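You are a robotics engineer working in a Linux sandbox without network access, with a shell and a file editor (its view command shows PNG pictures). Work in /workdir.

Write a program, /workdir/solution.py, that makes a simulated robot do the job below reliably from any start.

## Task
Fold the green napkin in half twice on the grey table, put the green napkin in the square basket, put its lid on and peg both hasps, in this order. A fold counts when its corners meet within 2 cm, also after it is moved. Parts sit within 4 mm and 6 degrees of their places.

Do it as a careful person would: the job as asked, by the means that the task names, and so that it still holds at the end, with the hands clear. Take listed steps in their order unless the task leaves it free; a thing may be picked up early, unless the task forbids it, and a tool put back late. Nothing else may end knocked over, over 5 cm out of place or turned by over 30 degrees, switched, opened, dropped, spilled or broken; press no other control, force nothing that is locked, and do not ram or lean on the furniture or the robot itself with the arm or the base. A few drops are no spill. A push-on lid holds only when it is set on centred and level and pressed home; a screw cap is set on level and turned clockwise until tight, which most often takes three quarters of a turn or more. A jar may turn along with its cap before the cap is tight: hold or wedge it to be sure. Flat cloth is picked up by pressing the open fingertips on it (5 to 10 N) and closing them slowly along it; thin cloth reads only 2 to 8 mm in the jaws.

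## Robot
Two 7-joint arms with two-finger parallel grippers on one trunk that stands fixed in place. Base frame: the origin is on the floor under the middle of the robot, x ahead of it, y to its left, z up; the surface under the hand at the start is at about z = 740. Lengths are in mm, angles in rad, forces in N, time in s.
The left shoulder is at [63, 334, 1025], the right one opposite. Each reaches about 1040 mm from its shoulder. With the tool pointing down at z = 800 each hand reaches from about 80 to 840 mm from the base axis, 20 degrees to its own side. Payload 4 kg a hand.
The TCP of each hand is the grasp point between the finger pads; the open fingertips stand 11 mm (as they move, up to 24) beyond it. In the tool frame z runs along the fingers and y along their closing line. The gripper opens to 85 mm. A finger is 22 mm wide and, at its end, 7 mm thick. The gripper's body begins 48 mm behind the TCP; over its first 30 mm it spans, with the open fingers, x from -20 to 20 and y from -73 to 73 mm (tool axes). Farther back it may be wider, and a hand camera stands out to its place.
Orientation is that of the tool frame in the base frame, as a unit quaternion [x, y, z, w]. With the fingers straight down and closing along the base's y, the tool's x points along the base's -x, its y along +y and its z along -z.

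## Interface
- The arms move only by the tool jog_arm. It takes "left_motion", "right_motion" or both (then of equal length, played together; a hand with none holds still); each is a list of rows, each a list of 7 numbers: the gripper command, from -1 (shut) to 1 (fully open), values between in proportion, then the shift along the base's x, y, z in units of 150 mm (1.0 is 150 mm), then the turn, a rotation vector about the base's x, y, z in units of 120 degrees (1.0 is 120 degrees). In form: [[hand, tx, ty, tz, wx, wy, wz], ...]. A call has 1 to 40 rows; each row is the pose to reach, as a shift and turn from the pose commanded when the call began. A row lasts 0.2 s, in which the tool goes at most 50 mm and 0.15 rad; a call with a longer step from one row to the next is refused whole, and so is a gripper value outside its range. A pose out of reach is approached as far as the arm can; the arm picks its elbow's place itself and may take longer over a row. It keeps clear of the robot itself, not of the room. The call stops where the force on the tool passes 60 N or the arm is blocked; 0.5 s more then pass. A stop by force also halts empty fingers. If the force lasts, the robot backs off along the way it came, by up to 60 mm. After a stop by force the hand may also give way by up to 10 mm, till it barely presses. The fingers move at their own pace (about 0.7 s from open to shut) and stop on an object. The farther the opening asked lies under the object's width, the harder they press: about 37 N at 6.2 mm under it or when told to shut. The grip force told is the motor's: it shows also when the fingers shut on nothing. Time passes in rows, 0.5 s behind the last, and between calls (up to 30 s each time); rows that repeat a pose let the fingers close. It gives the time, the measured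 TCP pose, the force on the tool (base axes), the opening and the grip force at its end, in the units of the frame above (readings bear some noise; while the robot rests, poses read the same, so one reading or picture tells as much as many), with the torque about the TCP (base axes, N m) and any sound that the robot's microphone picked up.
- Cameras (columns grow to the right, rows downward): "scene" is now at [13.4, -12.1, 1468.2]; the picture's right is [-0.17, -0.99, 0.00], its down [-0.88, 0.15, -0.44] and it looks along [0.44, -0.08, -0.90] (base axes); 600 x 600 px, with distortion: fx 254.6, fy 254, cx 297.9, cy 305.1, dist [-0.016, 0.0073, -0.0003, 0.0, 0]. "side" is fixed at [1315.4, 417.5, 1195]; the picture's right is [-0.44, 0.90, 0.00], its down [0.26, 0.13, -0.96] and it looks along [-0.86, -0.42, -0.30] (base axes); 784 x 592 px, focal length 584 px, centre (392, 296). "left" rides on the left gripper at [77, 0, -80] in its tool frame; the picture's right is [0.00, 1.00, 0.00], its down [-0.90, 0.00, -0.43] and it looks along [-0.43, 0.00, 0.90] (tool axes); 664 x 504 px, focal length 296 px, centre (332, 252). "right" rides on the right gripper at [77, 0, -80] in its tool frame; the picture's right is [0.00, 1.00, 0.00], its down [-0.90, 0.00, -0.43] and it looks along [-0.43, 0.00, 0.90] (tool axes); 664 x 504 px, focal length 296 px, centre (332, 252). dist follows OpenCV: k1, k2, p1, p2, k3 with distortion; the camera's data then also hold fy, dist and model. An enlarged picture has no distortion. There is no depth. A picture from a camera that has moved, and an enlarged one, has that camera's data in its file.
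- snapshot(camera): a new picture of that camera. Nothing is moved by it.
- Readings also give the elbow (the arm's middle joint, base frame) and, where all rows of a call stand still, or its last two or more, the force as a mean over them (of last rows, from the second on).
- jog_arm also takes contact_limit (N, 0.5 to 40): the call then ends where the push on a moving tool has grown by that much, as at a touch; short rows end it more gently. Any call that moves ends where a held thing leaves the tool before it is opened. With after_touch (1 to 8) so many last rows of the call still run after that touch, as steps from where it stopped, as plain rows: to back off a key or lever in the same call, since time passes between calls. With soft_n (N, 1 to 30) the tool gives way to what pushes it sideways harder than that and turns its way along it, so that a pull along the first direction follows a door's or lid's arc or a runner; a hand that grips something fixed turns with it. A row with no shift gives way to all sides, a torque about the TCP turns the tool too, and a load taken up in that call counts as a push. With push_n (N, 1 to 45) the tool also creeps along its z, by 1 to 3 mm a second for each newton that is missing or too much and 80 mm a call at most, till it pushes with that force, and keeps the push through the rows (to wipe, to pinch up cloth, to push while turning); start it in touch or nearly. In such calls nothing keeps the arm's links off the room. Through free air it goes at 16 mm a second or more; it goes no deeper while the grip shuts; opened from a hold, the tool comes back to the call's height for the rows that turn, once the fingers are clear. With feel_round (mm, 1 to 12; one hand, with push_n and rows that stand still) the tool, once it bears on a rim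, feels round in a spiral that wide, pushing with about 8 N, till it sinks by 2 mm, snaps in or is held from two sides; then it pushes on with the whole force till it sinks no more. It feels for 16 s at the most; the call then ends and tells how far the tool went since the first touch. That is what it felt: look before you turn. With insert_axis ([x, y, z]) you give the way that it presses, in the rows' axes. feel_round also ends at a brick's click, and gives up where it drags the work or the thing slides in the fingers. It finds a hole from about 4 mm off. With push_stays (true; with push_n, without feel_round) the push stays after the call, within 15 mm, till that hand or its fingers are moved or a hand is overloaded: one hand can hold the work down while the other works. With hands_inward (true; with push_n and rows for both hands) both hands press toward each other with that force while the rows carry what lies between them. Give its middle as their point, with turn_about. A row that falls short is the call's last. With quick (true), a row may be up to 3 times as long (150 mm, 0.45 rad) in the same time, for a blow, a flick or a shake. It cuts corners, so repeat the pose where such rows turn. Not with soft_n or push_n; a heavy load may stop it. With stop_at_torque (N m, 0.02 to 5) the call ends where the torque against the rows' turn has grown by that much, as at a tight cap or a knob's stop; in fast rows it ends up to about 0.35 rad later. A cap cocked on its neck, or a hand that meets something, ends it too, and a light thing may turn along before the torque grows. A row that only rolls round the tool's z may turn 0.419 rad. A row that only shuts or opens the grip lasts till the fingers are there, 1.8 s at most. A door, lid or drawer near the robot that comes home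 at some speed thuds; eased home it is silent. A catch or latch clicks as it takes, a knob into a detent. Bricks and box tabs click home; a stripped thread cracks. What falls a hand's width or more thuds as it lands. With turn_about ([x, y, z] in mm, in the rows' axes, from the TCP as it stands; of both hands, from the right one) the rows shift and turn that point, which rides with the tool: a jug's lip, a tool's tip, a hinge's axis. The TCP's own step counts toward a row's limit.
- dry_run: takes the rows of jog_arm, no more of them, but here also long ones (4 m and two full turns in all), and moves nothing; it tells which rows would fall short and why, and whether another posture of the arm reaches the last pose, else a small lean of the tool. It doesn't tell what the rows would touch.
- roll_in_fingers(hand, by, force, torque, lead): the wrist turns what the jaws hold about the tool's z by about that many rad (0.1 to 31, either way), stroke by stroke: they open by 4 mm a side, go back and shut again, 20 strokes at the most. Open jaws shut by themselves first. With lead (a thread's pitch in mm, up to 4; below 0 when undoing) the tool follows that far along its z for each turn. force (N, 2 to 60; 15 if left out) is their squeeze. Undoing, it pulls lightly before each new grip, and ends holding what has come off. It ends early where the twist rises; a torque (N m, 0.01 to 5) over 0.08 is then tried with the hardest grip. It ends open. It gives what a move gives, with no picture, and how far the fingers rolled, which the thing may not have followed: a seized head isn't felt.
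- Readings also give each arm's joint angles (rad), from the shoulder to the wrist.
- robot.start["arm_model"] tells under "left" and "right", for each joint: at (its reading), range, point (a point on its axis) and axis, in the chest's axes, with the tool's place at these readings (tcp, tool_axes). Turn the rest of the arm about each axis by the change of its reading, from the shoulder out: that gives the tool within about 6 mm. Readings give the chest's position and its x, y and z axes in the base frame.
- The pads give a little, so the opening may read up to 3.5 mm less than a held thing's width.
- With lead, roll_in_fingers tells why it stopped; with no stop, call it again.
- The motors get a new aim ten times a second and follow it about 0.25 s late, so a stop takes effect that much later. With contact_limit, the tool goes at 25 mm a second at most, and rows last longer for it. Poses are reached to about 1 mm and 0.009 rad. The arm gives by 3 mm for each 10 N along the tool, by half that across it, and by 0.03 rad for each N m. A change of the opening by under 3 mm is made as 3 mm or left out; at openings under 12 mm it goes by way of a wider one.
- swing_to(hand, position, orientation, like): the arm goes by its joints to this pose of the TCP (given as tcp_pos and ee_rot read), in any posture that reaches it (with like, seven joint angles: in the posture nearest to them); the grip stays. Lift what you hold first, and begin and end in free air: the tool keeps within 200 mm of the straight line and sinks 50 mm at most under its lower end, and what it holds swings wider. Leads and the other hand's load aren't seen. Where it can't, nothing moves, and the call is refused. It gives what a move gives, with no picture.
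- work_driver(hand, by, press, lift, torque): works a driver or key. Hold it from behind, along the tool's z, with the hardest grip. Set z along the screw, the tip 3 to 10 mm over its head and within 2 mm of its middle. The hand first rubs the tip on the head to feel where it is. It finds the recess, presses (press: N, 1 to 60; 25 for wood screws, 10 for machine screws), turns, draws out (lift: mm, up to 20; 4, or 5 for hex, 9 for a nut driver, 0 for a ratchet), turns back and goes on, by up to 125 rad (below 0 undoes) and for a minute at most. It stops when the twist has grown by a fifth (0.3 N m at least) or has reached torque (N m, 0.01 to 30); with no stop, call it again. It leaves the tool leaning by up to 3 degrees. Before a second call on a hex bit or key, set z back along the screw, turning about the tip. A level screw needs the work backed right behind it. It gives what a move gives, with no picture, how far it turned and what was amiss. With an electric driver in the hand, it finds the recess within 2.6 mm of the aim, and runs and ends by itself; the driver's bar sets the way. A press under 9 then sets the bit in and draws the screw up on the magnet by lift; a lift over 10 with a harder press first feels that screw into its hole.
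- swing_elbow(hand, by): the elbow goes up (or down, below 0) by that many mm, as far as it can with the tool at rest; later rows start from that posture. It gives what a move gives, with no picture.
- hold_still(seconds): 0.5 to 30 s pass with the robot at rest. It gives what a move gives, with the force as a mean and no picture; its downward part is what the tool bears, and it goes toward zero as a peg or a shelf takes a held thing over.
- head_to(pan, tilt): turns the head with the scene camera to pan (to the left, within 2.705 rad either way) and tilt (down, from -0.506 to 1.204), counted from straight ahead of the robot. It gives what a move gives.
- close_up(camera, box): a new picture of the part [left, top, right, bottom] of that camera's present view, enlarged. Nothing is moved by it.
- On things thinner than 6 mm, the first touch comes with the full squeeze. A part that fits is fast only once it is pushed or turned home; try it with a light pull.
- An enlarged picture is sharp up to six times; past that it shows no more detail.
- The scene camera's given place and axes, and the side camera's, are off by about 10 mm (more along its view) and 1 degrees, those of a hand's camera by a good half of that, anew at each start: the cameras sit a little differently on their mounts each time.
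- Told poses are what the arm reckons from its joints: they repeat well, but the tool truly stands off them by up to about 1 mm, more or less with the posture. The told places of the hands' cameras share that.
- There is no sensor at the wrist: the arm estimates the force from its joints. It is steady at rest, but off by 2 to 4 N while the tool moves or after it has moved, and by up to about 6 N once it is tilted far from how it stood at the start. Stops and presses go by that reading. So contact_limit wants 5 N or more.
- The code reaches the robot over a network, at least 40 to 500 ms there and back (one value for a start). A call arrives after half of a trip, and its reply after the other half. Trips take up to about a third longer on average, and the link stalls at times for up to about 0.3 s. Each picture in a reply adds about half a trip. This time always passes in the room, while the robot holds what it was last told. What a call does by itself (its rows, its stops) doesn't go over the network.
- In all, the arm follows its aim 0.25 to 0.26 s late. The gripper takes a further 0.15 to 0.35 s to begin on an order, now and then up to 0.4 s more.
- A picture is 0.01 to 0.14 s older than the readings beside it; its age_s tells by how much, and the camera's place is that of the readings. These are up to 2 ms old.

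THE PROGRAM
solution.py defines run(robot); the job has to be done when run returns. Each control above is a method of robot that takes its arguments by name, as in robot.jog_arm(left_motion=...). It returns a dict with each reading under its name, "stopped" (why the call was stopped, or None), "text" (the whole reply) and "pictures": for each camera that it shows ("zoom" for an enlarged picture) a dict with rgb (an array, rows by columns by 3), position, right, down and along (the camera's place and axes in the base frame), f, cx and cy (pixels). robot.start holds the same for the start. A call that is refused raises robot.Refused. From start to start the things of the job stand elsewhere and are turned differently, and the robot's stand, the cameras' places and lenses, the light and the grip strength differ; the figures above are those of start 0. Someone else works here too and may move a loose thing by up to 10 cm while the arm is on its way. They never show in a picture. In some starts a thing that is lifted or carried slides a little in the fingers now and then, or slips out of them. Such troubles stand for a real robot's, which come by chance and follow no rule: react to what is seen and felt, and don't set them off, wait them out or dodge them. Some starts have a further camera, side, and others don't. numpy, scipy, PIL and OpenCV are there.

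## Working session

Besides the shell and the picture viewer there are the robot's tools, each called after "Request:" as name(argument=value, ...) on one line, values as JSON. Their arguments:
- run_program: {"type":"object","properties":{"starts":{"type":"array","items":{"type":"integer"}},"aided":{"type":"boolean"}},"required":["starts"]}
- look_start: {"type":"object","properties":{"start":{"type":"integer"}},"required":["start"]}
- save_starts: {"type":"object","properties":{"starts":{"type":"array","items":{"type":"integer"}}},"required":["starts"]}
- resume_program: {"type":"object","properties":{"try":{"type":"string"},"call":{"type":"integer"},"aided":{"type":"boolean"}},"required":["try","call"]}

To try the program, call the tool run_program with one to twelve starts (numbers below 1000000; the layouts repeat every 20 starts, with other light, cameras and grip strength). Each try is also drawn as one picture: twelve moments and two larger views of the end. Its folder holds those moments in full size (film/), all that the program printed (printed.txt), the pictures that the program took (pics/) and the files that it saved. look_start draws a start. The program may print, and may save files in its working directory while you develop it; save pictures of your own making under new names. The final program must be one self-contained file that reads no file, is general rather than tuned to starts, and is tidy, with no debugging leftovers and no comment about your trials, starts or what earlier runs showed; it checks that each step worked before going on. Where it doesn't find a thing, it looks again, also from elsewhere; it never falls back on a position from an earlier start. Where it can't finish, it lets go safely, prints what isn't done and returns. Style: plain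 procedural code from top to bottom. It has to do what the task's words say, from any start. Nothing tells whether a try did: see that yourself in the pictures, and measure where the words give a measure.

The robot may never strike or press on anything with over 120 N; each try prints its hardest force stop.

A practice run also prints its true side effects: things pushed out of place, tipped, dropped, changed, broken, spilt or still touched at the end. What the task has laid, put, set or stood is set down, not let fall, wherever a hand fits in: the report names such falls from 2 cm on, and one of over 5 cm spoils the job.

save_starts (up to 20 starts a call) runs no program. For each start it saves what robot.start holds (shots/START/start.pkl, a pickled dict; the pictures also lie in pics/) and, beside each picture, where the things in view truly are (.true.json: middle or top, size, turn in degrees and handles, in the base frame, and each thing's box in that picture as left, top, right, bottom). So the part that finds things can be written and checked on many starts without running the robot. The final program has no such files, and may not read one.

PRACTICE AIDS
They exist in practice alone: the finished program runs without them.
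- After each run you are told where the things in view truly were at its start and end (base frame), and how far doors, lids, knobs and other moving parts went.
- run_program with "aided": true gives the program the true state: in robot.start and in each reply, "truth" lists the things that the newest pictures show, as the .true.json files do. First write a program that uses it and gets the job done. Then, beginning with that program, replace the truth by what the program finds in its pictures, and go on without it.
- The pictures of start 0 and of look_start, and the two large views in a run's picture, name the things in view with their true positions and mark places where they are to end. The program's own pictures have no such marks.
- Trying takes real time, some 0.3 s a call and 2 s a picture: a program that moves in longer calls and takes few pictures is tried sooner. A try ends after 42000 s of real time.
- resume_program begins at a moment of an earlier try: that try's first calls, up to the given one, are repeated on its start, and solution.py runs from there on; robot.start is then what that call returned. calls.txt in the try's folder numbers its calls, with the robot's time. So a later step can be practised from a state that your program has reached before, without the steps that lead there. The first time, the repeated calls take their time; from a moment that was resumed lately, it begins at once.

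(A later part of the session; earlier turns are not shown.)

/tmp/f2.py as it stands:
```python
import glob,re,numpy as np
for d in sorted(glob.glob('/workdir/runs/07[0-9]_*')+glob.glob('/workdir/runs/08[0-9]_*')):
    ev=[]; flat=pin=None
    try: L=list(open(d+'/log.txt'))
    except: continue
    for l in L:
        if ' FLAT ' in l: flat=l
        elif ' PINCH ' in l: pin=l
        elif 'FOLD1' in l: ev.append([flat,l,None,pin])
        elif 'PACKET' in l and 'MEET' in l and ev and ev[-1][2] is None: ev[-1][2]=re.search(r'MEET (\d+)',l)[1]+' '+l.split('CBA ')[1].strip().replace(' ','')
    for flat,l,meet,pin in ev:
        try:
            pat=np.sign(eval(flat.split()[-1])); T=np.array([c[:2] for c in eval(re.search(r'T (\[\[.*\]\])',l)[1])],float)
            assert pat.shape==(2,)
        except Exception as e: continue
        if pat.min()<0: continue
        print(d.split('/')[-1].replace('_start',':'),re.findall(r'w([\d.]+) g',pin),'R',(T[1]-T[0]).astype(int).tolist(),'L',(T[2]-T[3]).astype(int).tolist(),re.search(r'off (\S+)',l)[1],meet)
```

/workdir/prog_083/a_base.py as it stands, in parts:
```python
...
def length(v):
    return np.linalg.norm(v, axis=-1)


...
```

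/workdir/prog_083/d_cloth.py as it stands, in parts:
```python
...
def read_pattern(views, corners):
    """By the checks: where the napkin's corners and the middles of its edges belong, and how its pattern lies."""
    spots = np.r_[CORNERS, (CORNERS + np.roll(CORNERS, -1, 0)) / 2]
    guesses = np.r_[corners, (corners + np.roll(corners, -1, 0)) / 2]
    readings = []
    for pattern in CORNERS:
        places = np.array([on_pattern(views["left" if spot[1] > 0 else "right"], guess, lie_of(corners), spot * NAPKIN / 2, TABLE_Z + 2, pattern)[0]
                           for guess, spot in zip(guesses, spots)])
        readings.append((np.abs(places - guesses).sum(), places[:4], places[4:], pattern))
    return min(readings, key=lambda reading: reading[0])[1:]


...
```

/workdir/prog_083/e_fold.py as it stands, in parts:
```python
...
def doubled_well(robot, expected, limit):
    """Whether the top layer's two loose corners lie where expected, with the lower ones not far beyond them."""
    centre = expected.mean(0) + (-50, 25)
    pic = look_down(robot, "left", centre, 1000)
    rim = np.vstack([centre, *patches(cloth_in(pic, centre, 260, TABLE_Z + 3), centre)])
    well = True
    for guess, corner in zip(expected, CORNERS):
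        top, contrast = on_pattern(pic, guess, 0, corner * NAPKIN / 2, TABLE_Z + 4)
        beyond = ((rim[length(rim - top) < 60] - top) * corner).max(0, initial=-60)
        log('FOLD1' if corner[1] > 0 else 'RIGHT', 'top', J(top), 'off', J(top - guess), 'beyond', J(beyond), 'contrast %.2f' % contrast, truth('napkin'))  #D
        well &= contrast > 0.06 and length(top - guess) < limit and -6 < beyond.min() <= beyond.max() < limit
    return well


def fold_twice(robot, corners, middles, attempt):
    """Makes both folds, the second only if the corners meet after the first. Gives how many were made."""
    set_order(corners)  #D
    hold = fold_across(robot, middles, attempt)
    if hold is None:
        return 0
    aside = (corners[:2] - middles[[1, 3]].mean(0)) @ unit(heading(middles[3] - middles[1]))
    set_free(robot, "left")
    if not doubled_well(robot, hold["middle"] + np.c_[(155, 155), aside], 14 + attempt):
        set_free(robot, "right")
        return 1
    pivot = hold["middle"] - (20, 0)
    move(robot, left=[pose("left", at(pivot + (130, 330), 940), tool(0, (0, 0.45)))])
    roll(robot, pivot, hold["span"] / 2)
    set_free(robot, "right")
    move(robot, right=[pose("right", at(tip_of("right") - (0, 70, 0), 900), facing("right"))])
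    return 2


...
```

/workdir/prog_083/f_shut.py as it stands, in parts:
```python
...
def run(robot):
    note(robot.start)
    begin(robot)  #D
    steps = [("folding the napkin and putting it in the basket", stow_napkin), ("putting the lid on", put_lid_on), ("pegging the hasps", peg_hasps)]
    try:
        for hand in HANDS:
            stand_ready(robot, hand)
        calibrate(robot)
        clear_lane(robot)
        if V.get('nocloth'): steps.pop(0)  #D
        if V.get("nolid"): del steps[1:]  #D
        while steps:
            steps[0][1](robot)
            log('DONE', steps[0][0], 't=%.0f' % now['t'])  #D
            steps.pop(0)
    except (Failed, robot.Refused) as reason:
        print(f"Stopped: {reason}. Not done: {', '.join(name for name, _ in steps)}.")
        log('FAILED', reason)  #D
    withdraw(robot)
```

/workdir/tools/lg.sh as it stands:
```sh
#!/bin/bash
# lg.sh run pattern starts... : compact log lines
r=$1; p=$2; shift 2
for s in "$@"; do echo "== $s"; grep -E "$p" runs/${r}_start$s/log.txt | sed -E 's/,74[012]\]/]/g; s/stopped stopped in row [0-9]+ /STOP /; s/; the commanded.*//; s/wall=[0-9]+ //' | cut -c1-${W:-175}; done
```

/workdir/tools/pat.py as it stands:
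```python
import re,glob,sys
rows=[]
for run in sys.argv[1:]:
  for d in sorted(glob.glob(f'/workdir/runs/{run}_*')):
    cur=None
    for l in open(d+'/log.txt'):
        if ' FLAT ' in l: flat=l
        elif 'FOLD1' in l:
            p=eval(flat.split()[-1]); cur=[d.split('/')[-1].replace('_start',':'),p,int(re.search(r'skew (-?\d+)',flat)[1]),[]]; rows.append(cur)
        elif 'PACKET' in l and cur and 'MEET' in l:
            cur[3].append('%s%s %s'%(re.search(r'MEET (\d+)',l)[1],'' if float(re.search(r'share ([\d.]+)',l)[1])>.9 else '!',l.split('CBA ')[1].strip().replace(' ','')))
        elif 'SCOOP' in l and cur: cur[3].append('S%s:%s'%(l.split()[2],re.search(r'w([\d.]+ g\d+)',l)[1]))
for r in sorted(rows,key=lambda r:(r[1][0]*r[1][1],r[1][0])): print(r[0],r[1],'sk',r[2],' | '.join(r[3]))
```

Request:
run_program(starts=[212,213,214,215,216,217,218,219,220,221,222,223], aided=true)

```text
start 212: the program ran to its end; ended at 518 s after 226 calls; force stops 0; side effects: none; picture: runs/083_start212/film.png
truly, at the start (base frame, mm): green napkin middle [551.0, 123.0, 760.0], its own corners [[523.0, 160.0, 741.0], [444.0, 95.0, 741.0], [570.0, -26.0, 741.0], [627.0, 196.0, 741.0]], 31% lying open; grey table top [685.0, -40.0, 740.0], turned -90.0 degrees; square basket top [615.0, -208.0, 745.0], turned -103.0 degrees; plaited basket middle [615.0, -208.0, 770.0], turned -103.0 degrees; plaited lid middle [530.0, 414.0, 759.0], turned 172.0 degrees; basket peg middle [407.0, -184.0, 760.0], turned -91.0 degrees; basket peg middle [406.0, -340.0, 760.0], turned -95.0 degrees; folded blue t-shirt middle [531.0, -505.0, 771.0], turned -89.0 degrees; folded blue t-shirt middle [530.0, -513.0, 750.0], turned -91.0 degrees
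truly, at the end (base frame, mm): green napkin middle [616.0, -211.0, 747.0], its own corners [[711.0, -151.0, 755.0], [713.0, -144.0, 749.0], [715.0, -148.0, 749.0], [716.0, -150.0, 746.0]], 26% lying open; grey table top [685.0, -40.0, 740.0], turned -90.0 degrees; square basket top [609.0, -213.0, 745.0], turned -103.0 degrees; plaited basket middle [609.0, -213.0, 770.0], turned -103.0 degrees; plaited lid middle [609.0, -213.0, 811.0], turned 77.0 degrees; basket peg middle [478.0, -182.0, 801.0], turned -83.0 degrees; basket peg middle [740.0, -245.0, 801.0], turned -89.0 degrees; folded blue t-shirt middle [531.0, -505.0, 771.0], turned -89.0 degrees

start 213: the program ran to its end; ended at 376 s after 199 calls; force stops 0; side effects: none; picture: runs/083_start213/film.png
truly, at the start (base frame, mm): green napkin middle [541.0, 16.0, 758.0], its own corners [[506.0, 38.0, 741.0], [433.0, -15.0, 741.0], [618.0, -83.0, 741.0], [617.0, 119.0, 741.0]], 34% lying open; grey table top [635.0, -90.0, 740.0], turned -90.0 degrees; square basket top [584.0, -287.0, 745.0], turned -97.0 degrees; plaited basket middle [584.0, -287.0, 770.0], turned -97.0 degrees; plaited lid middle [496.0, 360.0, 759.0], turned -18.0 degrees; basket peg middle [350.0, -252.0, 760.0], turned -83.0 degrees; basket peg middle [339.0, -385.0, 760.0], turned -94.0 degrees; folded blue t-shirt middle [481.0, -555.0, 771.0], turned -89.0 degrees; folded blue t-shirt middle [480.0, -563.0, 750.0], turned -91.0 degrees
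truly, at the end (base frame, mm): green napkin middle [589.0, -287.0, 748.0], its own corners [[682.0, -212.0, 752.0], [677.0, -209.0, 749.0], [683.0, -214.0, 749.0], [683.0, -215.0, 748.0]], 26% lying open; grey table top [635.0, -90.0, 740.0], turned -90.0 degrees; square basket top [583.0, -289.0, 745.0], turned -97.0 degrees; plaited basket middle [583.0, -289.0, 770.0], turned -97.0 degrees; plaited lid middle [583.0, -289.0, 811.0], turned -96.0 degrees; basket peg middle [448.0, -274.0, 801.0], turned -92.0 degrees; basket peg middle [717.0, -304.0, 801.0], turned -85.0 degrees; folded blue t-shirt middle [481.0, -555.0, 771.0], turned -89.0 degrees; folded blue t-shirt middle [480.0, -563.0, 750.0], turned -91.0 degrees

start 214: the program ran to its end; ended at 514 s after 247 calls; force stops 0; side effects: none; picture: runs/083_start214/film.png
truly, at the start (base frame, mm): green napkin middle [475.0, -41.0, 760.0], its own corners [[439.0, -23.0, 741.0], [367.0, -67.0, 742.0], [518.0, -159.0, 741.0], [560.0, 29.0, 741.0]], 31% lying open; grey table top [635.0, -140.0, 740.0], turned -90.0 degrees; square basket top [574.0, -292.0, 745.0], turned 11.0 degrees; plaited basket middle [574.0, -292.0, 770.0], turned 11.0 degrees; plaited lid middle [464.0, 329.0, 759.0], turned 13.0 degrees; basket peg middle [361.0, -279.0, 760.0], turned -98.0 degrees; basket peg middle [326.0, -399.0, 760.0], turned -118.0 degrees; folded blue t-shirt middle [481.0, -605.0, 771.0], turned -89.0 degrees; folded blue t-shirt middle [480.0, -613.0, 750.0], turned -91.0 degrees
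truly, at the end (base frame, mm): green napkin middle [579.0, -292.0, 747.0], its own corners [[647.0, -194.0, 750.0], [642.0, -188.0, 749.0], [643.0, -194.0, 747.0], [647.0, -195.0, 747.0]], 26% lying open; grey table top [635.0, -140.0, 740.0], turned -90.0 degrees; square basket top [574.0, -294.0, 745.0], turned 11.0 degrees; plaited basket middle [574.0, -294.0, 770.0], turned 11.0 degrees; plaited lid middle [574.0, -294.0, 811.0], turned 11.0 degrees; basket peg middle [548.0, -161.0, 801.0], turned -87.0 degrees; basket peg middle [600.0, -426.0, 801.0], turned -110.0 degrees; folded blue t-shirt middle [481.0, -605.0, 771.0], turned -89.0 degrees; folded blue t-shirt middle [480.0, -613.0, 750.0], turned -91.0 degrees

start 215: the program ran to its end; ended at 511 s after 236 calls; force stops 0; side effects: none; picture: runs/083_start215/film.png
truly, at the start (base frame, mm): green napkin middle [423.0, -6.0, 760.0], its own corners [[390.0, 26.0, 741.0], [313.0, -36.0, 741.0], [475.0, -99.0, 741.0], [523.0, 46.0, 741.0]], 31% lying open; grey table top [585.0, -90.0, 740.0], turned -90.0 degrees; square basket top [472.0, -258.0, 745.0], turned -10.0 degrees; plaited basket middle [472.0, -258.0, 770.0], turned -10.0 degrees; plaited lid middle [429.0, 356.0, 759.0], turned -162.0 degrees; basket peg middle [274.0, -223.0, 760.0], turned -123.0 degrees; basket peg middle [296.0, -369.0, 760.0], turned -88.0 degrees; folded blue t-shirt middle [431.0, -555.0, 771.0], turned -89.0 degrees; folded blue t-shirt middle [430.0, -563.0, 750.0], turned -91.0 degrees
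truly, at the end (base frame, mm): green napkin middle [476.0, -257.0, 747.0], its own corners [[572.0, -191.0, 756.0], [577.0, -191.0, 749.0], [573.0, -187.0, 748.0], [572.0, -186.0, 749.0]], 26% lying open; grey table top [585.0, -90.0, 740.0], turned -90.0 degrees; square basket top [472.0, -259.0, 745.0], turned -11.0 degrees; plaited basket middle [472.0, -259.0, 770.0], turned -11.0 degrees; plaited lid middle [473.0, -259.0, 811.0], turned -11.0 degrees; basket peg middle [444.0, -392.0, 801.0], turned -158.0 degrees; basket peg middle [498.0, -127.0, 801.0], turned -54.0 degrees; folded blue t-shirt middle [431.0, -555.0, 771.0], turned -89.0 degrees

start 216: the program ran to its end; ended at 580 s after 253 calls; force stops 0; side effects: none; picture: runs/083_start216/film.png
truly, at the start (base frame, mm): green napkin middle [529.0, 102.0, 762.0], its own corners [[494.0, 115.0, 741.0], [430.0, 27.0, 762.0], [590.0, -33.0, 741.0], [565.0, 187.0, 741.0]], 31% lying open; grey table top [585.0, 10.0, 740.0], turned -90.0 degrees; square basket top [528.0, -202.0, 745.0], turned -92.0 degrees; plaited basket middle [528.0, -202.0, 770.0], turned -92.0 degrees; plaited lid middle [434.0, 456.0, 759.0], turned 57.0 degrees; basket peg middle [319.0, -142.0, 760.0], turned -115.0 degrees; basket peg middle [279.0, -260.0, 760.0], turned -89.0 degrees; folded blue t-shirt middle [431.0, -455.0, 771.0], turned -89.0 degrees
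truly, at the end (base frame, mm): green napkin middle [533.0, -203.0, 748.0], its own corners [[618.0, -121.0, 751.0], [613.0, -117.0, 750.0], [618.0, -120.0, 750.0], [621.0, -122.0, 749.0]], 24% lying open; grey table top [585.0, 10.0, 740.0], turned -90.0 degrees; square basket top [526.0, -205.0, 745.0], turned -92.0 degrees; plaited basket middle [526.0, -205.0, 770.0], turned -92.0 degrees; plaited lid middle [525.0, -205.0, 811.0], turned 88.0 degrees; basket peg middle [391.0, -199.0, 801.0], turned -113.0 degrees; basket peg middle [661.0, -210.0, 801.0], turned -95.0 degrees; folded blue t-shirt middle [431.0, -455.0, 771.0], turned -89.0 degrees; folded blue t-shirt middle [430.0, -463.0, 750.0], turned -91.0 degrees

start 217: the program ran to its end; ended at 407 s after 208 calls; force stops 0; side effects: none; picture: runs/083_start217/film.png
truly, at the start (base frame, mm): green napkin middle [473.0, 129.0, 761.0], its own corners [[438.0, 147.0, 741.0], [388.0, 34.0, 776.0], [543.0, -24.0, 741.0], [532.0, 216.0, 741.0]], 29% lying open; grey table top [535.0, -40.0, 740.0], turned -90.0 degrees; square basket top [477.0, -249.0, 745.0], turned -97.0 degrees; plaited basket middle [477.0, -249.0, 770.0], turned -97.0 degrees; plaited lid middle [398.0, 428.0, 759.0], turned 154.0 degrees; basket peg middle [222.0, -201.0, 760.0], turned -100.0 degrees; basket peg middle [221.0, -326.0, 760.0], turned -103.0 degrees; folded blue t-shirt middle [381.0, -505.0, 771.0], turned -89.0 degrees
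truly, at the end (base frame, mm): green napkin middle [485.0, -259.0, 748.0], its own corners [[579.0, -191.0, 750.0], [576.0, -186.0, 750.0], [582.0, -189.0, 750.0], [583.0, -192.0, 749.0]], 26% lying open; grey table top [535.0, -40.0, 740.0], turned -90.0 degrees; square basket top [477.0, -264.0, 745.0], turned -100.0 degrees; plaited basket middle [477.0, -264.0, 770.0], turned -100.0 degrees; plaited lid middle [478.0, -264.0, 811.0], turned 80.0 degrees; basket peg middle [344.0, -241.0, 801.0], turned -128.0 degrees; basket peg middle [611.0, -287.0, 801.0], turned -61.0 degrees; folded blue t-shirt middle [381.0, -505.0, 771.0], turned -89.0 degrees; folded blue t-shirt middle [380.0, -513.0, 750.0], turned -91.0 degrees

start 218: the program ran to its end; ended at 474 s after 245 calls; force stops 0; side effects: none; picture: runs/083_start218/film.png
truly, at the start (base frame, mm): green napkin middle [563.0, 143.0, 763.0], its own corners [[527.0, 160.0, 741.0], [457.0, 89.0, 741.0], [626.0, 39.0, 741.0], [640.0, 231.0, 741.0]], 29% lying open; grey table top [635.0, -40.0, 740.0], turned -90.0 degrees; square basket top [570.0, -264.0, 745.0], turned -91.0 degrees; plaited basket middle [570.0, -264.0, 770.0], turned -91.0 degrees; plaited lid middle [494.0, 421.0, 759.0], turned -18.0 degrees; basket peg middle [352.0, -168.0, 760.0], turned -112.0 degrees; basket peg middle [322.0, -309.0, 760.0], turned -111.0 degrees; folded blue t-shirt middle [481.0, -505.0, 771.0], turned -89.0 degrees; folded blue t-shirt middle [480.0, -513.0, 750.0], turned -91.0 degrees; small yellow t-shirt middle [843.0, -531.0, 772.0], its own corners (two of the hem, then the upper outer ends) [[764.0, -535.0, 741.0], [836.0, -527.0, 741.0], [892.0, -629.0, 741.0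], [788.0, -454.0, 741.0]], the middle of its top edge [927.0, -553.0, 745.0], 20% lying open
truly, at the end (base frame, mm): green napkin middle [572.0, -260.0, 747.0], its own corners [[657.0, -180.0, 753.0], [654.0, -175.0, 749.0], [657.0, -178.0, 748.0], [661.0, -180.0, 746.0]], 27% lying open; grey table top [635.0, -40.0, 740.0], turned -90.0 degrees; square basket top [565.0, -258.0, 745.0], turned -92.0 degrees; plaited basket middle [565.0, -258.0, 770.0], turned -92.0 degrees; plaited lid middle [566.0, -257.0, 811.0], turned -92.0 degrees; basket peg middle [431.0, -253.0, 801.0], turned -130.0 degrees; basket peg middle [701.0, -264.0, 801.0], turned -113.0 degrees; folded blue t-shirt middle [481.0, -505.0, 771.0], turned -89.0 degrees; folded blue t-shirt middle [480.0, -513.0, 750.0], turned -91.0 degrees

start 219: the program ran to its end; ended at 385 s after 203 calls; force stops 0; side effects: none; picture: runs/083_start219/film.png
truly, at the start (base frame, mm): green napkin middle [567.0, -49.0, 757.0], its own corners [[529.0, -41.0, 741.0], [466.0, -95.0, 741.0], [631.0, -156.0, 741.0], [656.0, 64.0, 741.0]], 35% lying open; grey table top [635.0, -240.0, 740.0], turned -90.0 degrees; square basket top [564.0, -446.0, 745.0], turned -98.0 degrees; plaited basket middle [564.0, -446.0, 770.0], turned -98.0 degrees; plaited lid middle [487.0, 236.0, 759.0], turned -71.0 degrees; basket peg middle [319.0, -372.0, 760.0], turned -88.0 degrees; basket peg middle [364.0, -504.0, 760.0], turned -86.0 degrees; folded blue t-shirt middle [481.0, -705.0, 771.0], turned -89.0 degrees; folded blue t-shirt middle [480.0, -713.0, 750.0], turned -91.0 degrees
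truly, at the end (base frame, mm): green napkin middle [570.0, -452.0, 748.0], its own corners [[664.0, -382.0, 750.0], [660.0, -375.0, 750.0], [661.0, -377.0, 749.0], [664.0, -381.0, 748.0]], 26% lying open; grey table top [635.0, -240.0, 740.0], turned -90.0 degrees; square basket top [563.0, -452.0, 745.0], turned -99.0 degrees; plaited basket middle [563.0, -452.0, 770.0], turned -99.0 degrees; plaited lid middle [564.0, -451.0, 811.0], turned -99.0 degrees; basket peg middle [430.0, -432.0, 801.0], turned -99.0 degrees; basket peg middle [697.0, -472.0, 801.0], turned -87.0 degrees; folded blue t-shirt middle [481.0, -705.0, 771.0], turned -89.0 degrees; folded blue t-shirt middle [480.0, -713.0, 750.0], turned -91.0 degrees

start 220: the program ran to its end; ended at 394 s after 192 calls; force stops 0; side effects: none; picture: runs/083_start220/film.png
truly, at the start (base frame, mm): green napkin middle [549.0, -29.0, 759.0], its own corners [[519.0, -17.0, 741.0], [460.0, -105.0, 741.0], [591.0, -159.0, 741.0], [664.0, 84.0, 741.0]], 33% lying open; grey table top [635.0, -140.0, 740.0], turned -90.0 degrees; square basket top [550.0, -334.0, 745.0], turned -77.0 degrees; plaited basket middle [550.0, -334.0, 770.0], turned -77.0 degrees; plaited lid middle [472.0, 316.0, 759.0], turned -21.0 degrees; basket peg middle [317.0, -258.0, 760.0], turned -106.0 degrees; basket peg middle [328.0, -425.0, 760.0], turned -88.0 degrees; folded blue t-shirt middle [481.0, -605.0, 771.0], turned -89.0 degrees; folded blue t-shirt middle [480.0, -613.0, 750.0], turned -91.0 degrees
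truly, at the end (base frame, mm): green napkin middle [550.0, -339.0, 747.0], its own corners [[616.0, -242.0, 753.0], [612.0, -238.0, 750.0], [620.0, -241.0, 750.0], [624.0, -245.0, 749.0]], 27% lying open; grey table top [635.0, -140.0, 740.0], turned -90.0 degrees; square basket top [547.0, -343.0, 745.0], turned -80.0 degrees; plaited basket middle [547.0, -343.0, 770.0], turned -80.0 degrees; plaited lid middle [546.0, -343.0, 811.0], turned -81.0 degrees; basket peg middle [413.0, -365.0, 801.0], turned -131.0 degrees; basket peg middle [680.0, -321.0, 801.0], turned -77.0 degrees; folded blue t-shirt middle [481.0, -605.0, 771.0], turned -89.0 degrees; folded blue t-shirt middle [480.0, -613.0, 750.0], turned -91.0 degrees

start 221: the program ran to its end; ended at 372 s after 183 calls; force stops 0; side effects: none; picture: runs/083_start221/film.png
truly, at the start (base frame, mm): green napkin middle [577.0, 64.0, 759.0], its own corners [[541.0, 78.0, 741.0], [473.0, -6.0, 773.0], [640.0, -43.0, 741.0], [623.0, 178.0, 741.0]], 30% lying open; grey table top [635.0, -90.0, 740.0], turned -90.0 degrees; square basket top [571.0, -274.0, 745.0], turned -82.0 degrees; plaited basket middle [571.0, -274.0, 770.0], turned -82.0 degrees; plaited lid middle [495.0, 358.0, 759.0], turned 107.0 degrees; basket peg middle [336.0, -244.0, 760.0], turned -100.0 degrees; basket peg middle [335.0, -392.0, 760.0], turned -70.0 degrees; folded blue t-shirt middle [481.0, -555.0, 771.0], turned -89.0 degrees; folded blue t-shirt middle [480.0, -563.0, 750.0], turned -91.0 degrees
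truly, at the end (base frame, mm): green napkin middle [577.0, -268.0, 747.0], its own corners [[642.0, -169.0, 752.0], [638.0, -165.0, 748.0], [643.0, -167.0, 748.0], [646.0, -171.0, 747.0]], 26% lying open; grey table top [635.0, -90.0, 740.0], turned -90.0 degrees; square basket top [570.0, -270.0, 745.0], turned -80.0 degrees; plaited basket middle [570.0, -270.0, 770.0], turned -80.0 degrees; plaited lid middle [570.0, -270.0, 811.0], turned 100.0 degrees; basket peg middle [436.0, -294.0, 801.0], turned -111.0 degrees; basket peg middle [702.0, -247.0, 801.0], turned -52.0 degrees; folded blue t-shirt middle [481.0, -555.0, 771.0], turned -89.0 degrees; folded blue t-shirt middle [480.0, -563.0, 750.0], turned -91.0 degrees

start 222: the program ran to its end; ended at 453 s after 220 calls; force stops 0; side effects: none; picture: runs/083_start222/film.png
truly, at the start (base frame, mm): green napkin middle [503.0, -96.0, 760.0], its own corners [[466.0, -87.0, 741.0], [404.0, -176.0, 768.0], [572.0, -212.0, 741.0], [565.0, -17.0, 741.0]], 30% lying open; grey table top [585.0, -190.0, 740.0], turned -90.0 degrees; square basket top [474.0, -359.0, 745.0], turned 178.0 degrees; plaited basket middle [474.0, -359.0, 770.0], turned 178.0 degrees; plaited lid middle [437.0, 256.0, 759.0], turned -118.0 degrees; basket peg middle [293.0, -307.0, 760.0], turned -96.0 degrees; basket peg middle [299.0, -487.0, 760.0], turned -54.0 degrees; folded blue t-shirt middle [431.0, -655.0, 771.0], turned -89.0 degrees; folded blue t-shirt middle [430.0, -663.0, 750.0], turned -91.0 degrees; small yellow t-shirt middle [793.0, -681.0, 772.0], its own corners (two of the hem, then the upper outer ends) [[714.0, -685.0, 741.0], [786.0, -677.0, 741.0], [842.0, -779.0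, 741.0], [738.0, -604.0, 741.0]], the middle of its top edge [877.0, -703.0, 745.0], 20% lying open
truly, at the end (base frame, mm): green napkin middle [481.0, -360.0, 747.0], its own corners [[566.0, -282.0, 753.0], [566.0, -274.0, 750.0], [566.0, -279.0, 749.0], [568.0, -279.0, 749.0]], 27% lying open; grey table top [585.0, -190.0, 740.0], turned -90.0 degrees; square basket top [475.0, -364.0, 745.0], turned 178.0 degrees; plaited basket middle [475.0, -364.0, 770.0], turned 178.0 degrees; plaited lid middle [475.0, -365.0, 811.0], turned -3.0 degrees; basket peg middle [480.0, -230.0, 801.0], turned -85.0 degrees; basket peg middle [470.0, -498.0, 801.0], turned -61.0 degrees; folded blue t-shirt middle [431.0, -655.0, 771.0], turned -89.0 degrees; folded blue t-shirt middle [430.0, -663.0, 750.0], turned -91.0 degrees

start 223: the program ran to its end; ended at 522 s after 241 calls; force stops 0; side effects: none; picture: runs/083_start223/film.png
truly, at the start (base frame, mm): green napkin middle [521.0, 63.0, 760.0], its own corners [[479.0, 77.0, 741.0], [425.0, 8.0, 741.0], [584.0, -25.0, 741.0], [581.0, 173.0, 741.0]], 32% lying open; grey table top [585.0, -90.0, 740.0], turned -90.0 degrees; square basket top [500.0, -277.0, 745.0], turned -84.0 degrees; plaited basket middle [500.0, -277.0, 770.0], turned -84.0 degrees; plaited lid middle [429.0, 355.0, 759.0], turned -77.0 degrees; basket peg middle [278.0, -239.0, 760.0], turned -99.0 degrees; basket peg middle [301.0, -356.0, 760.0], turned -96.0 degrees; folded blue t-shirt middle [431.0, -555.0, 771.0], turned -89.0 degrees; folded blue t-shirt middle [430.0, -563.0, 750.0], turned -91.0 degrees
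truly, at the end (base frame, mm): green napkin middle [504.0, -280.0, 747.0], its own corners [[577.0, -186.0, 752.0], [573.0, -184.0, 748.0], [573.0, -186.0, 747.0], [578.0, -186.0, 746.0]], 26% lying open; grey table top [585.0, -90.0, 740.0], turned -90.0 degrees; square basket top [499.0, -284.0, 745.0], turned -84.0 degrees; plaited basket middle [499.0, -284.0, 770.0], turned -84.0 degrees; plaited lid middle [499.0, -285.0, 811.0], turned -84.0 degrees; basket peg middle [364.0, -299.0, 801.0], turned -115.0 degrees; basket peg middle [633.0, -270.0, 801.0], turned -90.0 degrees; folded blue t-shirt middle [431.0, -555.0, 771.0], turned -89.0 degrees; folded blue t-shirt middle [430.0, -563.0, 750.0], turned -91.0 degrees
```

```bash
cd /workdir && python tools/pat.py 083; S="212 213 214 215 216 217 218 219 220 221 222 223"; W=100 tools/lg.sh 083 "FOLD1|RIGHT" $S | grep -v == | sed 's/ T .*//' | paste - -; W=130 tools/lg.sh 083 "INTRUDER|LOST|SHORT|STOP|stopped|REFUSED|FAILED|felt" $S | grep -v "contact\|touch" | head -60; python /tmp/f2.py | grep ^083 | sed "s/'//g"
```

```text
083:212 [1, 1] sk 4 17 [2,-1,1][0,-2,2][8,-12,9] | S30:5.2 g6 | 10 [-1,2,3][-4,5,3][-5,-2,9]
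083:213 [1, 1] sk 0 12 [4,5,2][1,1,2][11,-1,4] | S30:2.9 g29 | 8 [0,1,1][-6,4,1][-1,3,4]
083:214 [1, 1] sk -5 16 [1,-2,1][2,4,2][15,-5,2] | S30:2.8 g26 | 9 [-4,2,0][-4,8,2][0,1,3]
083:215 [1, 1] sk 7 15 [-2,8,0][-1,1,1][8,0,7] | S30:2.9 g28 | 9 [-5,3,0][-6,4,0][-5,-1,7]
083:216 [1, 1] sk -1 9 [0,1,1][-2,3,2][7,1,3] | S30:5.1 g11 | 10 [-3,3,1][-8,6,1][-3,2,2]
083:217 [1, 1] sk 0 7 [2,4,1][-1,2,2][5,-1,2] | S30:2.9 g30 | 9 [-2,2,0][-7,6,1][-5,1,1]
083:218 [1, 1] sk 7 12 [-2,4,1][-4,7,2][7,4,5] | S30:5.2 g5 | 9 [-4,3,2][-7,5,3][-4,1,7]
083:219 [1, 1] sk 10 10 [-1,8,1][-2,6,2][8,4,2] | S30:4.4 g12 | 8 [-3,4,0][-5,6,1][0,0,1]
083:220 [1, 1] sk 3 14 [1,5,0][0,9,1][11,7,5] | S30:3.2 g20 | 13 [-3,4,0][-9,8,0][-7,4,3]
083:221 [1, 1] sk 2 13 [-1,6,0][-4,10,0][8,7,4] | S30:5.3 g5 | 9 [-2,4,1][-6,7,1][-3,2,5]
083:222 [1, 1] sk 2 13 [-2,-2,1][0,2,2][11,-3,2] | S30:5.0 g8 | 9 [-2,1,0][-2,6,1][-2,-2,4]
083:223 [1, 1] sk 14 14 [0,3,1][1,2,1][13,0,6] | S30:5.3 g4 | 7 [-5,1,1][-5,3,2][0,0,6]
 304 FOLD1 top [698,323] off [3,-1] beyond [2,2] contrast 0.12	 304 RIGHT top [699,-25] off [4,-1] beyond [2,3] contrast 0.11
 217 FOLD1 top [696,236] off [1,3] beyond [3,3] contrast 0.12	 217 RIGHT top [695,-115] off [0,0] beyond [2,3] contrast 0.11
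 358 FOLD1 top [618,250] off [0,0] beyond [1,2] contrast 0.13	 358 RIGHT top [620,-100] off [1,1] beyond [3,0] contrast 0.12
 305 FOLD1 top [645,287] off [4,0] beyond [0,1] contrast 0.12	 305 RIGHT top [645,-63] off [4,1] beyond [2,5] contrast 0.12
 308 FOLD1 top [651,309] off [0,0] beyond [3,3] contrast 0.12	 308 RIGHT top [654,-41] off [3,-1] beyond [2,2] contrast 0.12
 224 FOLD1 top [626,271] off [0,0] beyond [3,2] contrast 0.13	 224 RIGHT top [626,-80] off [1,-1] beyond [1,3] contrast 0.13
 222 FOLD1 top [689,253] off [3,2] beyond [1,2] contrast 0.13	 222 RIGHT top [690,-95] off [4,4] beyond [3,4] contrast 0.12
 210 FOLD1 top [695,79] off [0,-2] beyond [3,2] contrast 0.12	 210 RIGHT top [697,-273] off [2,-1] beyond [2,3] contrast 0.12
 195 FOLD1 top [585,198] off [0,-1] beyond [2,0] contrast 0.12	 195 RIGHT top [587,-150] off [2,4] beyond [2,5] contrast 0.12
 185 FOLD1 top [635,249] off [1,0] beyond [1,2] contrast 0.12	 185 RIGHT top [637,-98] off [2,5] beyond [2,4] contrast 0.13
 272 FOLD1 top [592,182] off [-3,-1] beyond [2,1] contrast 0.12	 272 RIGHT top [598,-168] off [3,1] beyond [2,1] contrast 0.12
 308 FOLD1 top [590,244] off [5,-1] beyond [1,0] contrast 0.13	 308 RIGHT top [592,-106] off [7,-3] beyond [2,6] contrast 0.13
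== 212
  51 STOP (left hand): the force on the tool changed by as much as was asked
  58 STOP (left hand): the force on the tool changed by as much as was asked
 115 STOP (left hand): the force on the tool changed by as much as was asked
 148 STOP (left hand): the force on the tool changed by as much as was asked
 180 STOP (right hand): the force on the tool changed by as much as was asked
 217 STOP (left hand): the force on the tool changed by as much as was asked
 260 STOP (left hand): the force on the tool changed by as much as was asked
 382 STOP (left hand): the force on the tool changed by as much as was asked
 389 STOP (left hand): the force on the tool changed by as much as was asked
 413 STOP (right hand): the force on the tool changed by as much as was asked
 420 STOP (right hand): the force on the tool changed by as much as was asked
 431 STOP (right hand): it sank and bears again, or is held from two sides
 433 STOP (right hand): the force on the tool changed by as much as was asked
 433 felt -2.2 r [609.3,-205.4,831.1] F[-1,2,0] w25.6 g24 q7 0.3
 462 STOP (right hand): the force on the tool changed by as much as was asked
 471 STOP (right hand): it sank and bears again, or is held from two sides
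 473 STOP (right hand): the force on the tool changed by as much as was asked
 473 felt 2.3 r [476.5,-176.2,834.8] F[-1,1,1] w22.4 g24 q7 -0.0
 481 STOP (right hand): it sank and bears again, or is held from two sides
 483 STOP (right hand): the force on the tool changed by as much as was asked
 483 felt -3.5 r [478.5,-181.1,829.0] F[1,1,1] w22.4 g24 q7 -0.0
 510 STOP (right hand): the force on the tool changed by as much as was asked
== 213
  44 STOP (left hand): the force on the tool changed by as much as was asked
  50 STOP (left hand): the force on the tool changed by as much as was asked
  82 STOP (left hand): the force on the tool changed by as much as was asked
 110 STOP (left hand): the force on the tool changed by as much as was asked
 140 STOP (left hand): the force on the tool changed by as much as was asked
 172 STOP (right hand): the force on the tool changed by as much as was asked
 284 STOP (left hand): the force on the tool changed by as much as was asked
 291 STOP (left hand): the force on the tool changed by as much as was asked
 311 STOP (right hand): the force on the tool changed by as much as was asked
 319 STOP (right hand): the force on the tool changed by as much as was asked
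 346 STOP (right hand): the force on the tool changed by as much as was asked
 369 STOP (right hand): the force on the tool changed by as much as was asked
== 214
  44 STOP (left hand): the force on the tool changed by as much as was asked
  51 STOP (left hand): the force on the tool changed by as much as was asked
  91 STOP (right hand): the force on the tool changed by as much as was asked
  91 LOST left
 161 STOP (left hand): the held thing left the tool
 173 STOP (right hand): the force on the tool changed by as much as was asked
 208 STOP (left hand): the force on the tool changed by as much as was asked
 241 STOP (left hand): the force on the tool changed by as much as was asked
 250 STOP (left hand): the held thing left the tool
 277 STOP (left hand): the force on the tool changed by as much as was asked
 309 STOP (left hand): the force on the tool changed by as much as was asked
 429 STOP (left hand): the force on the tool changed by as much as was asked
 435 STOP (left hand): the force on the tool changed by as much as was asked
 455 STOP (right hand): the force on the tool changed by as much as was asked
 462 STOP (right hand): the force on the tool changed by as much as was asked
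 486 STOP (right hand): the force on the tool changed by as much as was asked
 508 STOP (right hand): the force on the tool changed by as much as was asked
== 215
  46 STOP (left hand): the force on the tool changed by as much as was asked
  53 STOP (left hand): the force on the tool changed by as much as was asked
  94 STOP (right hand): the force on the tool changed by as much as was asked
 126 STOP (left hand): the force on the tool changed by as much as was asked
 156 STOP (left hand): the force on the tool changed by as much as was asked
083:212 [2.0, 2.0] R [4, -4] L [2, -1] [3,-1] 17 [2,-1,1][0,-2,2][8,-12,9]
083:213 [1.9, 1.9] R [2, 2] L [5, 5] [1,3] 12 [4,5,2][1,1,2][11,-1,4]
083:214 [2.0, 2.0] R [0, -4] L [1, -3] [0,0] 16 [1,-2,1][2,4,2][15,-5,2]
083:215 [2.1, 2.1] R [1, 353] L [1, 354] [4,0] 15 [-2,8,0][-1,1,1][8,0,7]
083:216 [2.1, 2.1] R [2, 0] L [1, 1] [0,0] 9 [0,1,1][-2,3,2][7,1,3]
083:217 [2.0, 2.0] R [5, -1] L [4, 4] [0,0] 7 [2,4,1][-1,2,2][5,-1,2]
083:218 [2.1, 2.1] R [1, 1] L [-8, -1] [3,2] 12 [-2,4,1][-4,7,2][7,4,5]
083:219 [2.0, 2.0] R [3, 3] L [0, 8] [0,-2] 10 [-1,8,1][-2,6,2][8,4,2]
083:220 [1.9, 1.9] R [2, 3] L [2, 4] [0,-1] 14 [1,5,0][0,9,1][11,7,5]
083:221 [2.0, 2.0] R [1, 1] L [0, 3] [1,0] 13 [-1,6,0][-4,10,0][8,7,4]
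083:222 [2.0, 2.0] R [0, -3] L [1, -4] [-3,-1] 13 [-2,-2,1][0,2,2][11,-3,2]
083:223 [2.0, 2.0] R [1, 3] L [1, 2] [5,-1] 14 [0,3,1][1,2,1][13,0,6]
```

```bash
cd /workdir && python - <<'EOF'
files={n:open(f'/workdir/prog/{n}.py').read() for n in ('e_fold','f_shut')}
def sub(n,a,b):
    assert files[n].count(a)==1,(n,a,files[n].count(a))
    files[n]=files[n].replace(a,b)
sub('e_fold','''    well = True
    for guess''','''    for guess''')
sub('e_fold','''        well &= contrast > 0.06 and length(top - guess) < limit and -6 < beyond.min() <= beyond.max() < limit
    return well
''','''        if contrast < 0.07 or length(top - guess) > limit or beyond.min() < -6 or beyond.max() > limit:
            return False
    return True
''')
sub('e_fold','aside], 14 + attempt)','aside], 12 + attempt)')
for n,t in files.items(): open(f'/workdir/prog/{n}.py','w').write(t)
EOF
cat > tools/final.sh <<'EOF'
#!/bin/bash
cd /workdir/prog; cat a_base.py b_see.py c_things.py d_cloth.py e_fold.py f_shut.py | grep -v '#D$' > ../solution.py; cd ..; python -m py_compile solution.py
grep -nE '\b(log|rep|see|keep|short|begin|truth|meet|J|set_order)\(|\bV\b|#D' solution.py
python -m pyflakes solution.py 2>/dev/null; wc solution.py; awk '{print length}' solution.py | sort -n | tail -5 | tr '\n' ' '
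EOF
chmod +x tools/final.sh; tools/final.sh; python - <<'EOF'
import ast,builtins,re
src=open('/workdir/solution.py').read(); t=ast.parse(src)
defs={n.name for n in t.body if isinstance(n,(ast.FunctionDef,ast.ClassDef))}|{x.id for n in t.body if isinstance(n,ast.Assign) for x in n.targets}
for d in sorted(defs):
    if len(re.findall(r'\b'+d+r'\b',src))<2: print('unused',d)
for f in [n for n in t.body if isinstance(n,ast.FunctionDef)]:
    st={x.id for x in ast.walk(f) if isinstance(x,ast.Name) and isinstance(x.ctx,ast.Store)}|{a.arg for x in ast.walk(f) if isinstance(x,ast.arguments) for a in x.args+([x.vararg] if x.vararg else [])+([x.kwarg] if x.kwarg else [])}
    ld={x.id for x in ast.walk(f) if isinstance(x,ast.Name) and isinstance(x.ctx,ast.Load)}
    inner={x.name for x in ast.walk(f) if isinstance(x,ast.FunctionDef)}|{x.name for x in ast.walk(f) if isinstance(x,ast.ExceptHandler)}
    un=ld-st-defs-inner-set(dir(builtins))-{'np','cv2','re','itertools','Rotation','least_squares','map_coordinates'}
    if un: print('undefined',f.name,un)
    if st-ld-{'_'}: print('unused local',f.name,st-ld-{'_'})
    if st&defs: print('shadow',f.name,st&defs)
EOF
```

```text
 1248  8166 60254 solution.py
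153 155 155 159 162 unused run
```

```bash
cd /workdir && sed -i 's/    except (Failed, robot.Refused) as reason:/    except (Failed, robot.Refused, ValueError, IndexError, cv2.error) as reason:/' prog/f_shut.py && tools/final.sh && cp solution.py final_084.py && cp -r prog prog_084 && tail -32 solution.py && cat > tools/judge.py <<'EOF'
"""judge.py RUN: what the tries printed, their time and how many calls."""
import sys,glob,os
for d in sorted(glob.glob(f'/workdir/runs/{sys.argv[1]}_*')):
    print(d.split('/')[-1], repr(open(d+'/printed.txt').read()[:200]) if os.path.exists(d+'/printed.txt') else '-', len(open(d+'/calls.txt').readlines()))
EOF
```

```text
 1248  8169 60289 solution.py
153 155 155 159 162             return
        if not tries_left:
            raise Failed("a peg would not go into its hasp")
        peg = look_at_peg(robot, max(loose_pegs(robot, 1), key=lambda head: head[1]))
        if peg:
            hole = min(empty, key=lambda hole: length(hole - SHOULDER["right"][:2]))
            misses = 0 if peg_hasp(robot, hole, *peg, 40 * (misses > 1)) else misses + 1


def withdraw(robot):
    """Sets down whatever is held, opens the hands and lifts them clear."""
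    for hand in HANDS:
        if grip[hand] < 5:
            move(robot, cloth=True, contact_limit=6, **{hand: [(at(where(hand), TABLE_Z + TIP + 2),)]})
            move(robot, **{hand: [(None, None, 45)]})
        move(robot, **{hand: [pose(hand, at(tip_of(hand), max(tip_of(hand)[2], 1000)), facing(hand)) + (max(grip[hand], 45),)]})


def run(robot):
    note(robot.start)
    steps = [("folding the napkin and putting it in the basket", stow_napkin), ("putting the lid on", put_lid_on), ("pegging the hasps", peg_hasps)]
    try:
        for hand in HANDS:
            stand_ready(robot, hand)
        calibrate(robot)
        clear_lane(robot)
        while steps:
            steps[0][1](robot)
            steps.pop(0)
    except (Failed, robot.Refused, ValueError, IndexError, cv2.error) as reason:
        print(f"Stopped: {reason}. Not done: {', '.join(name for name, _ in steps)}.")
    withdraw(robot)
```

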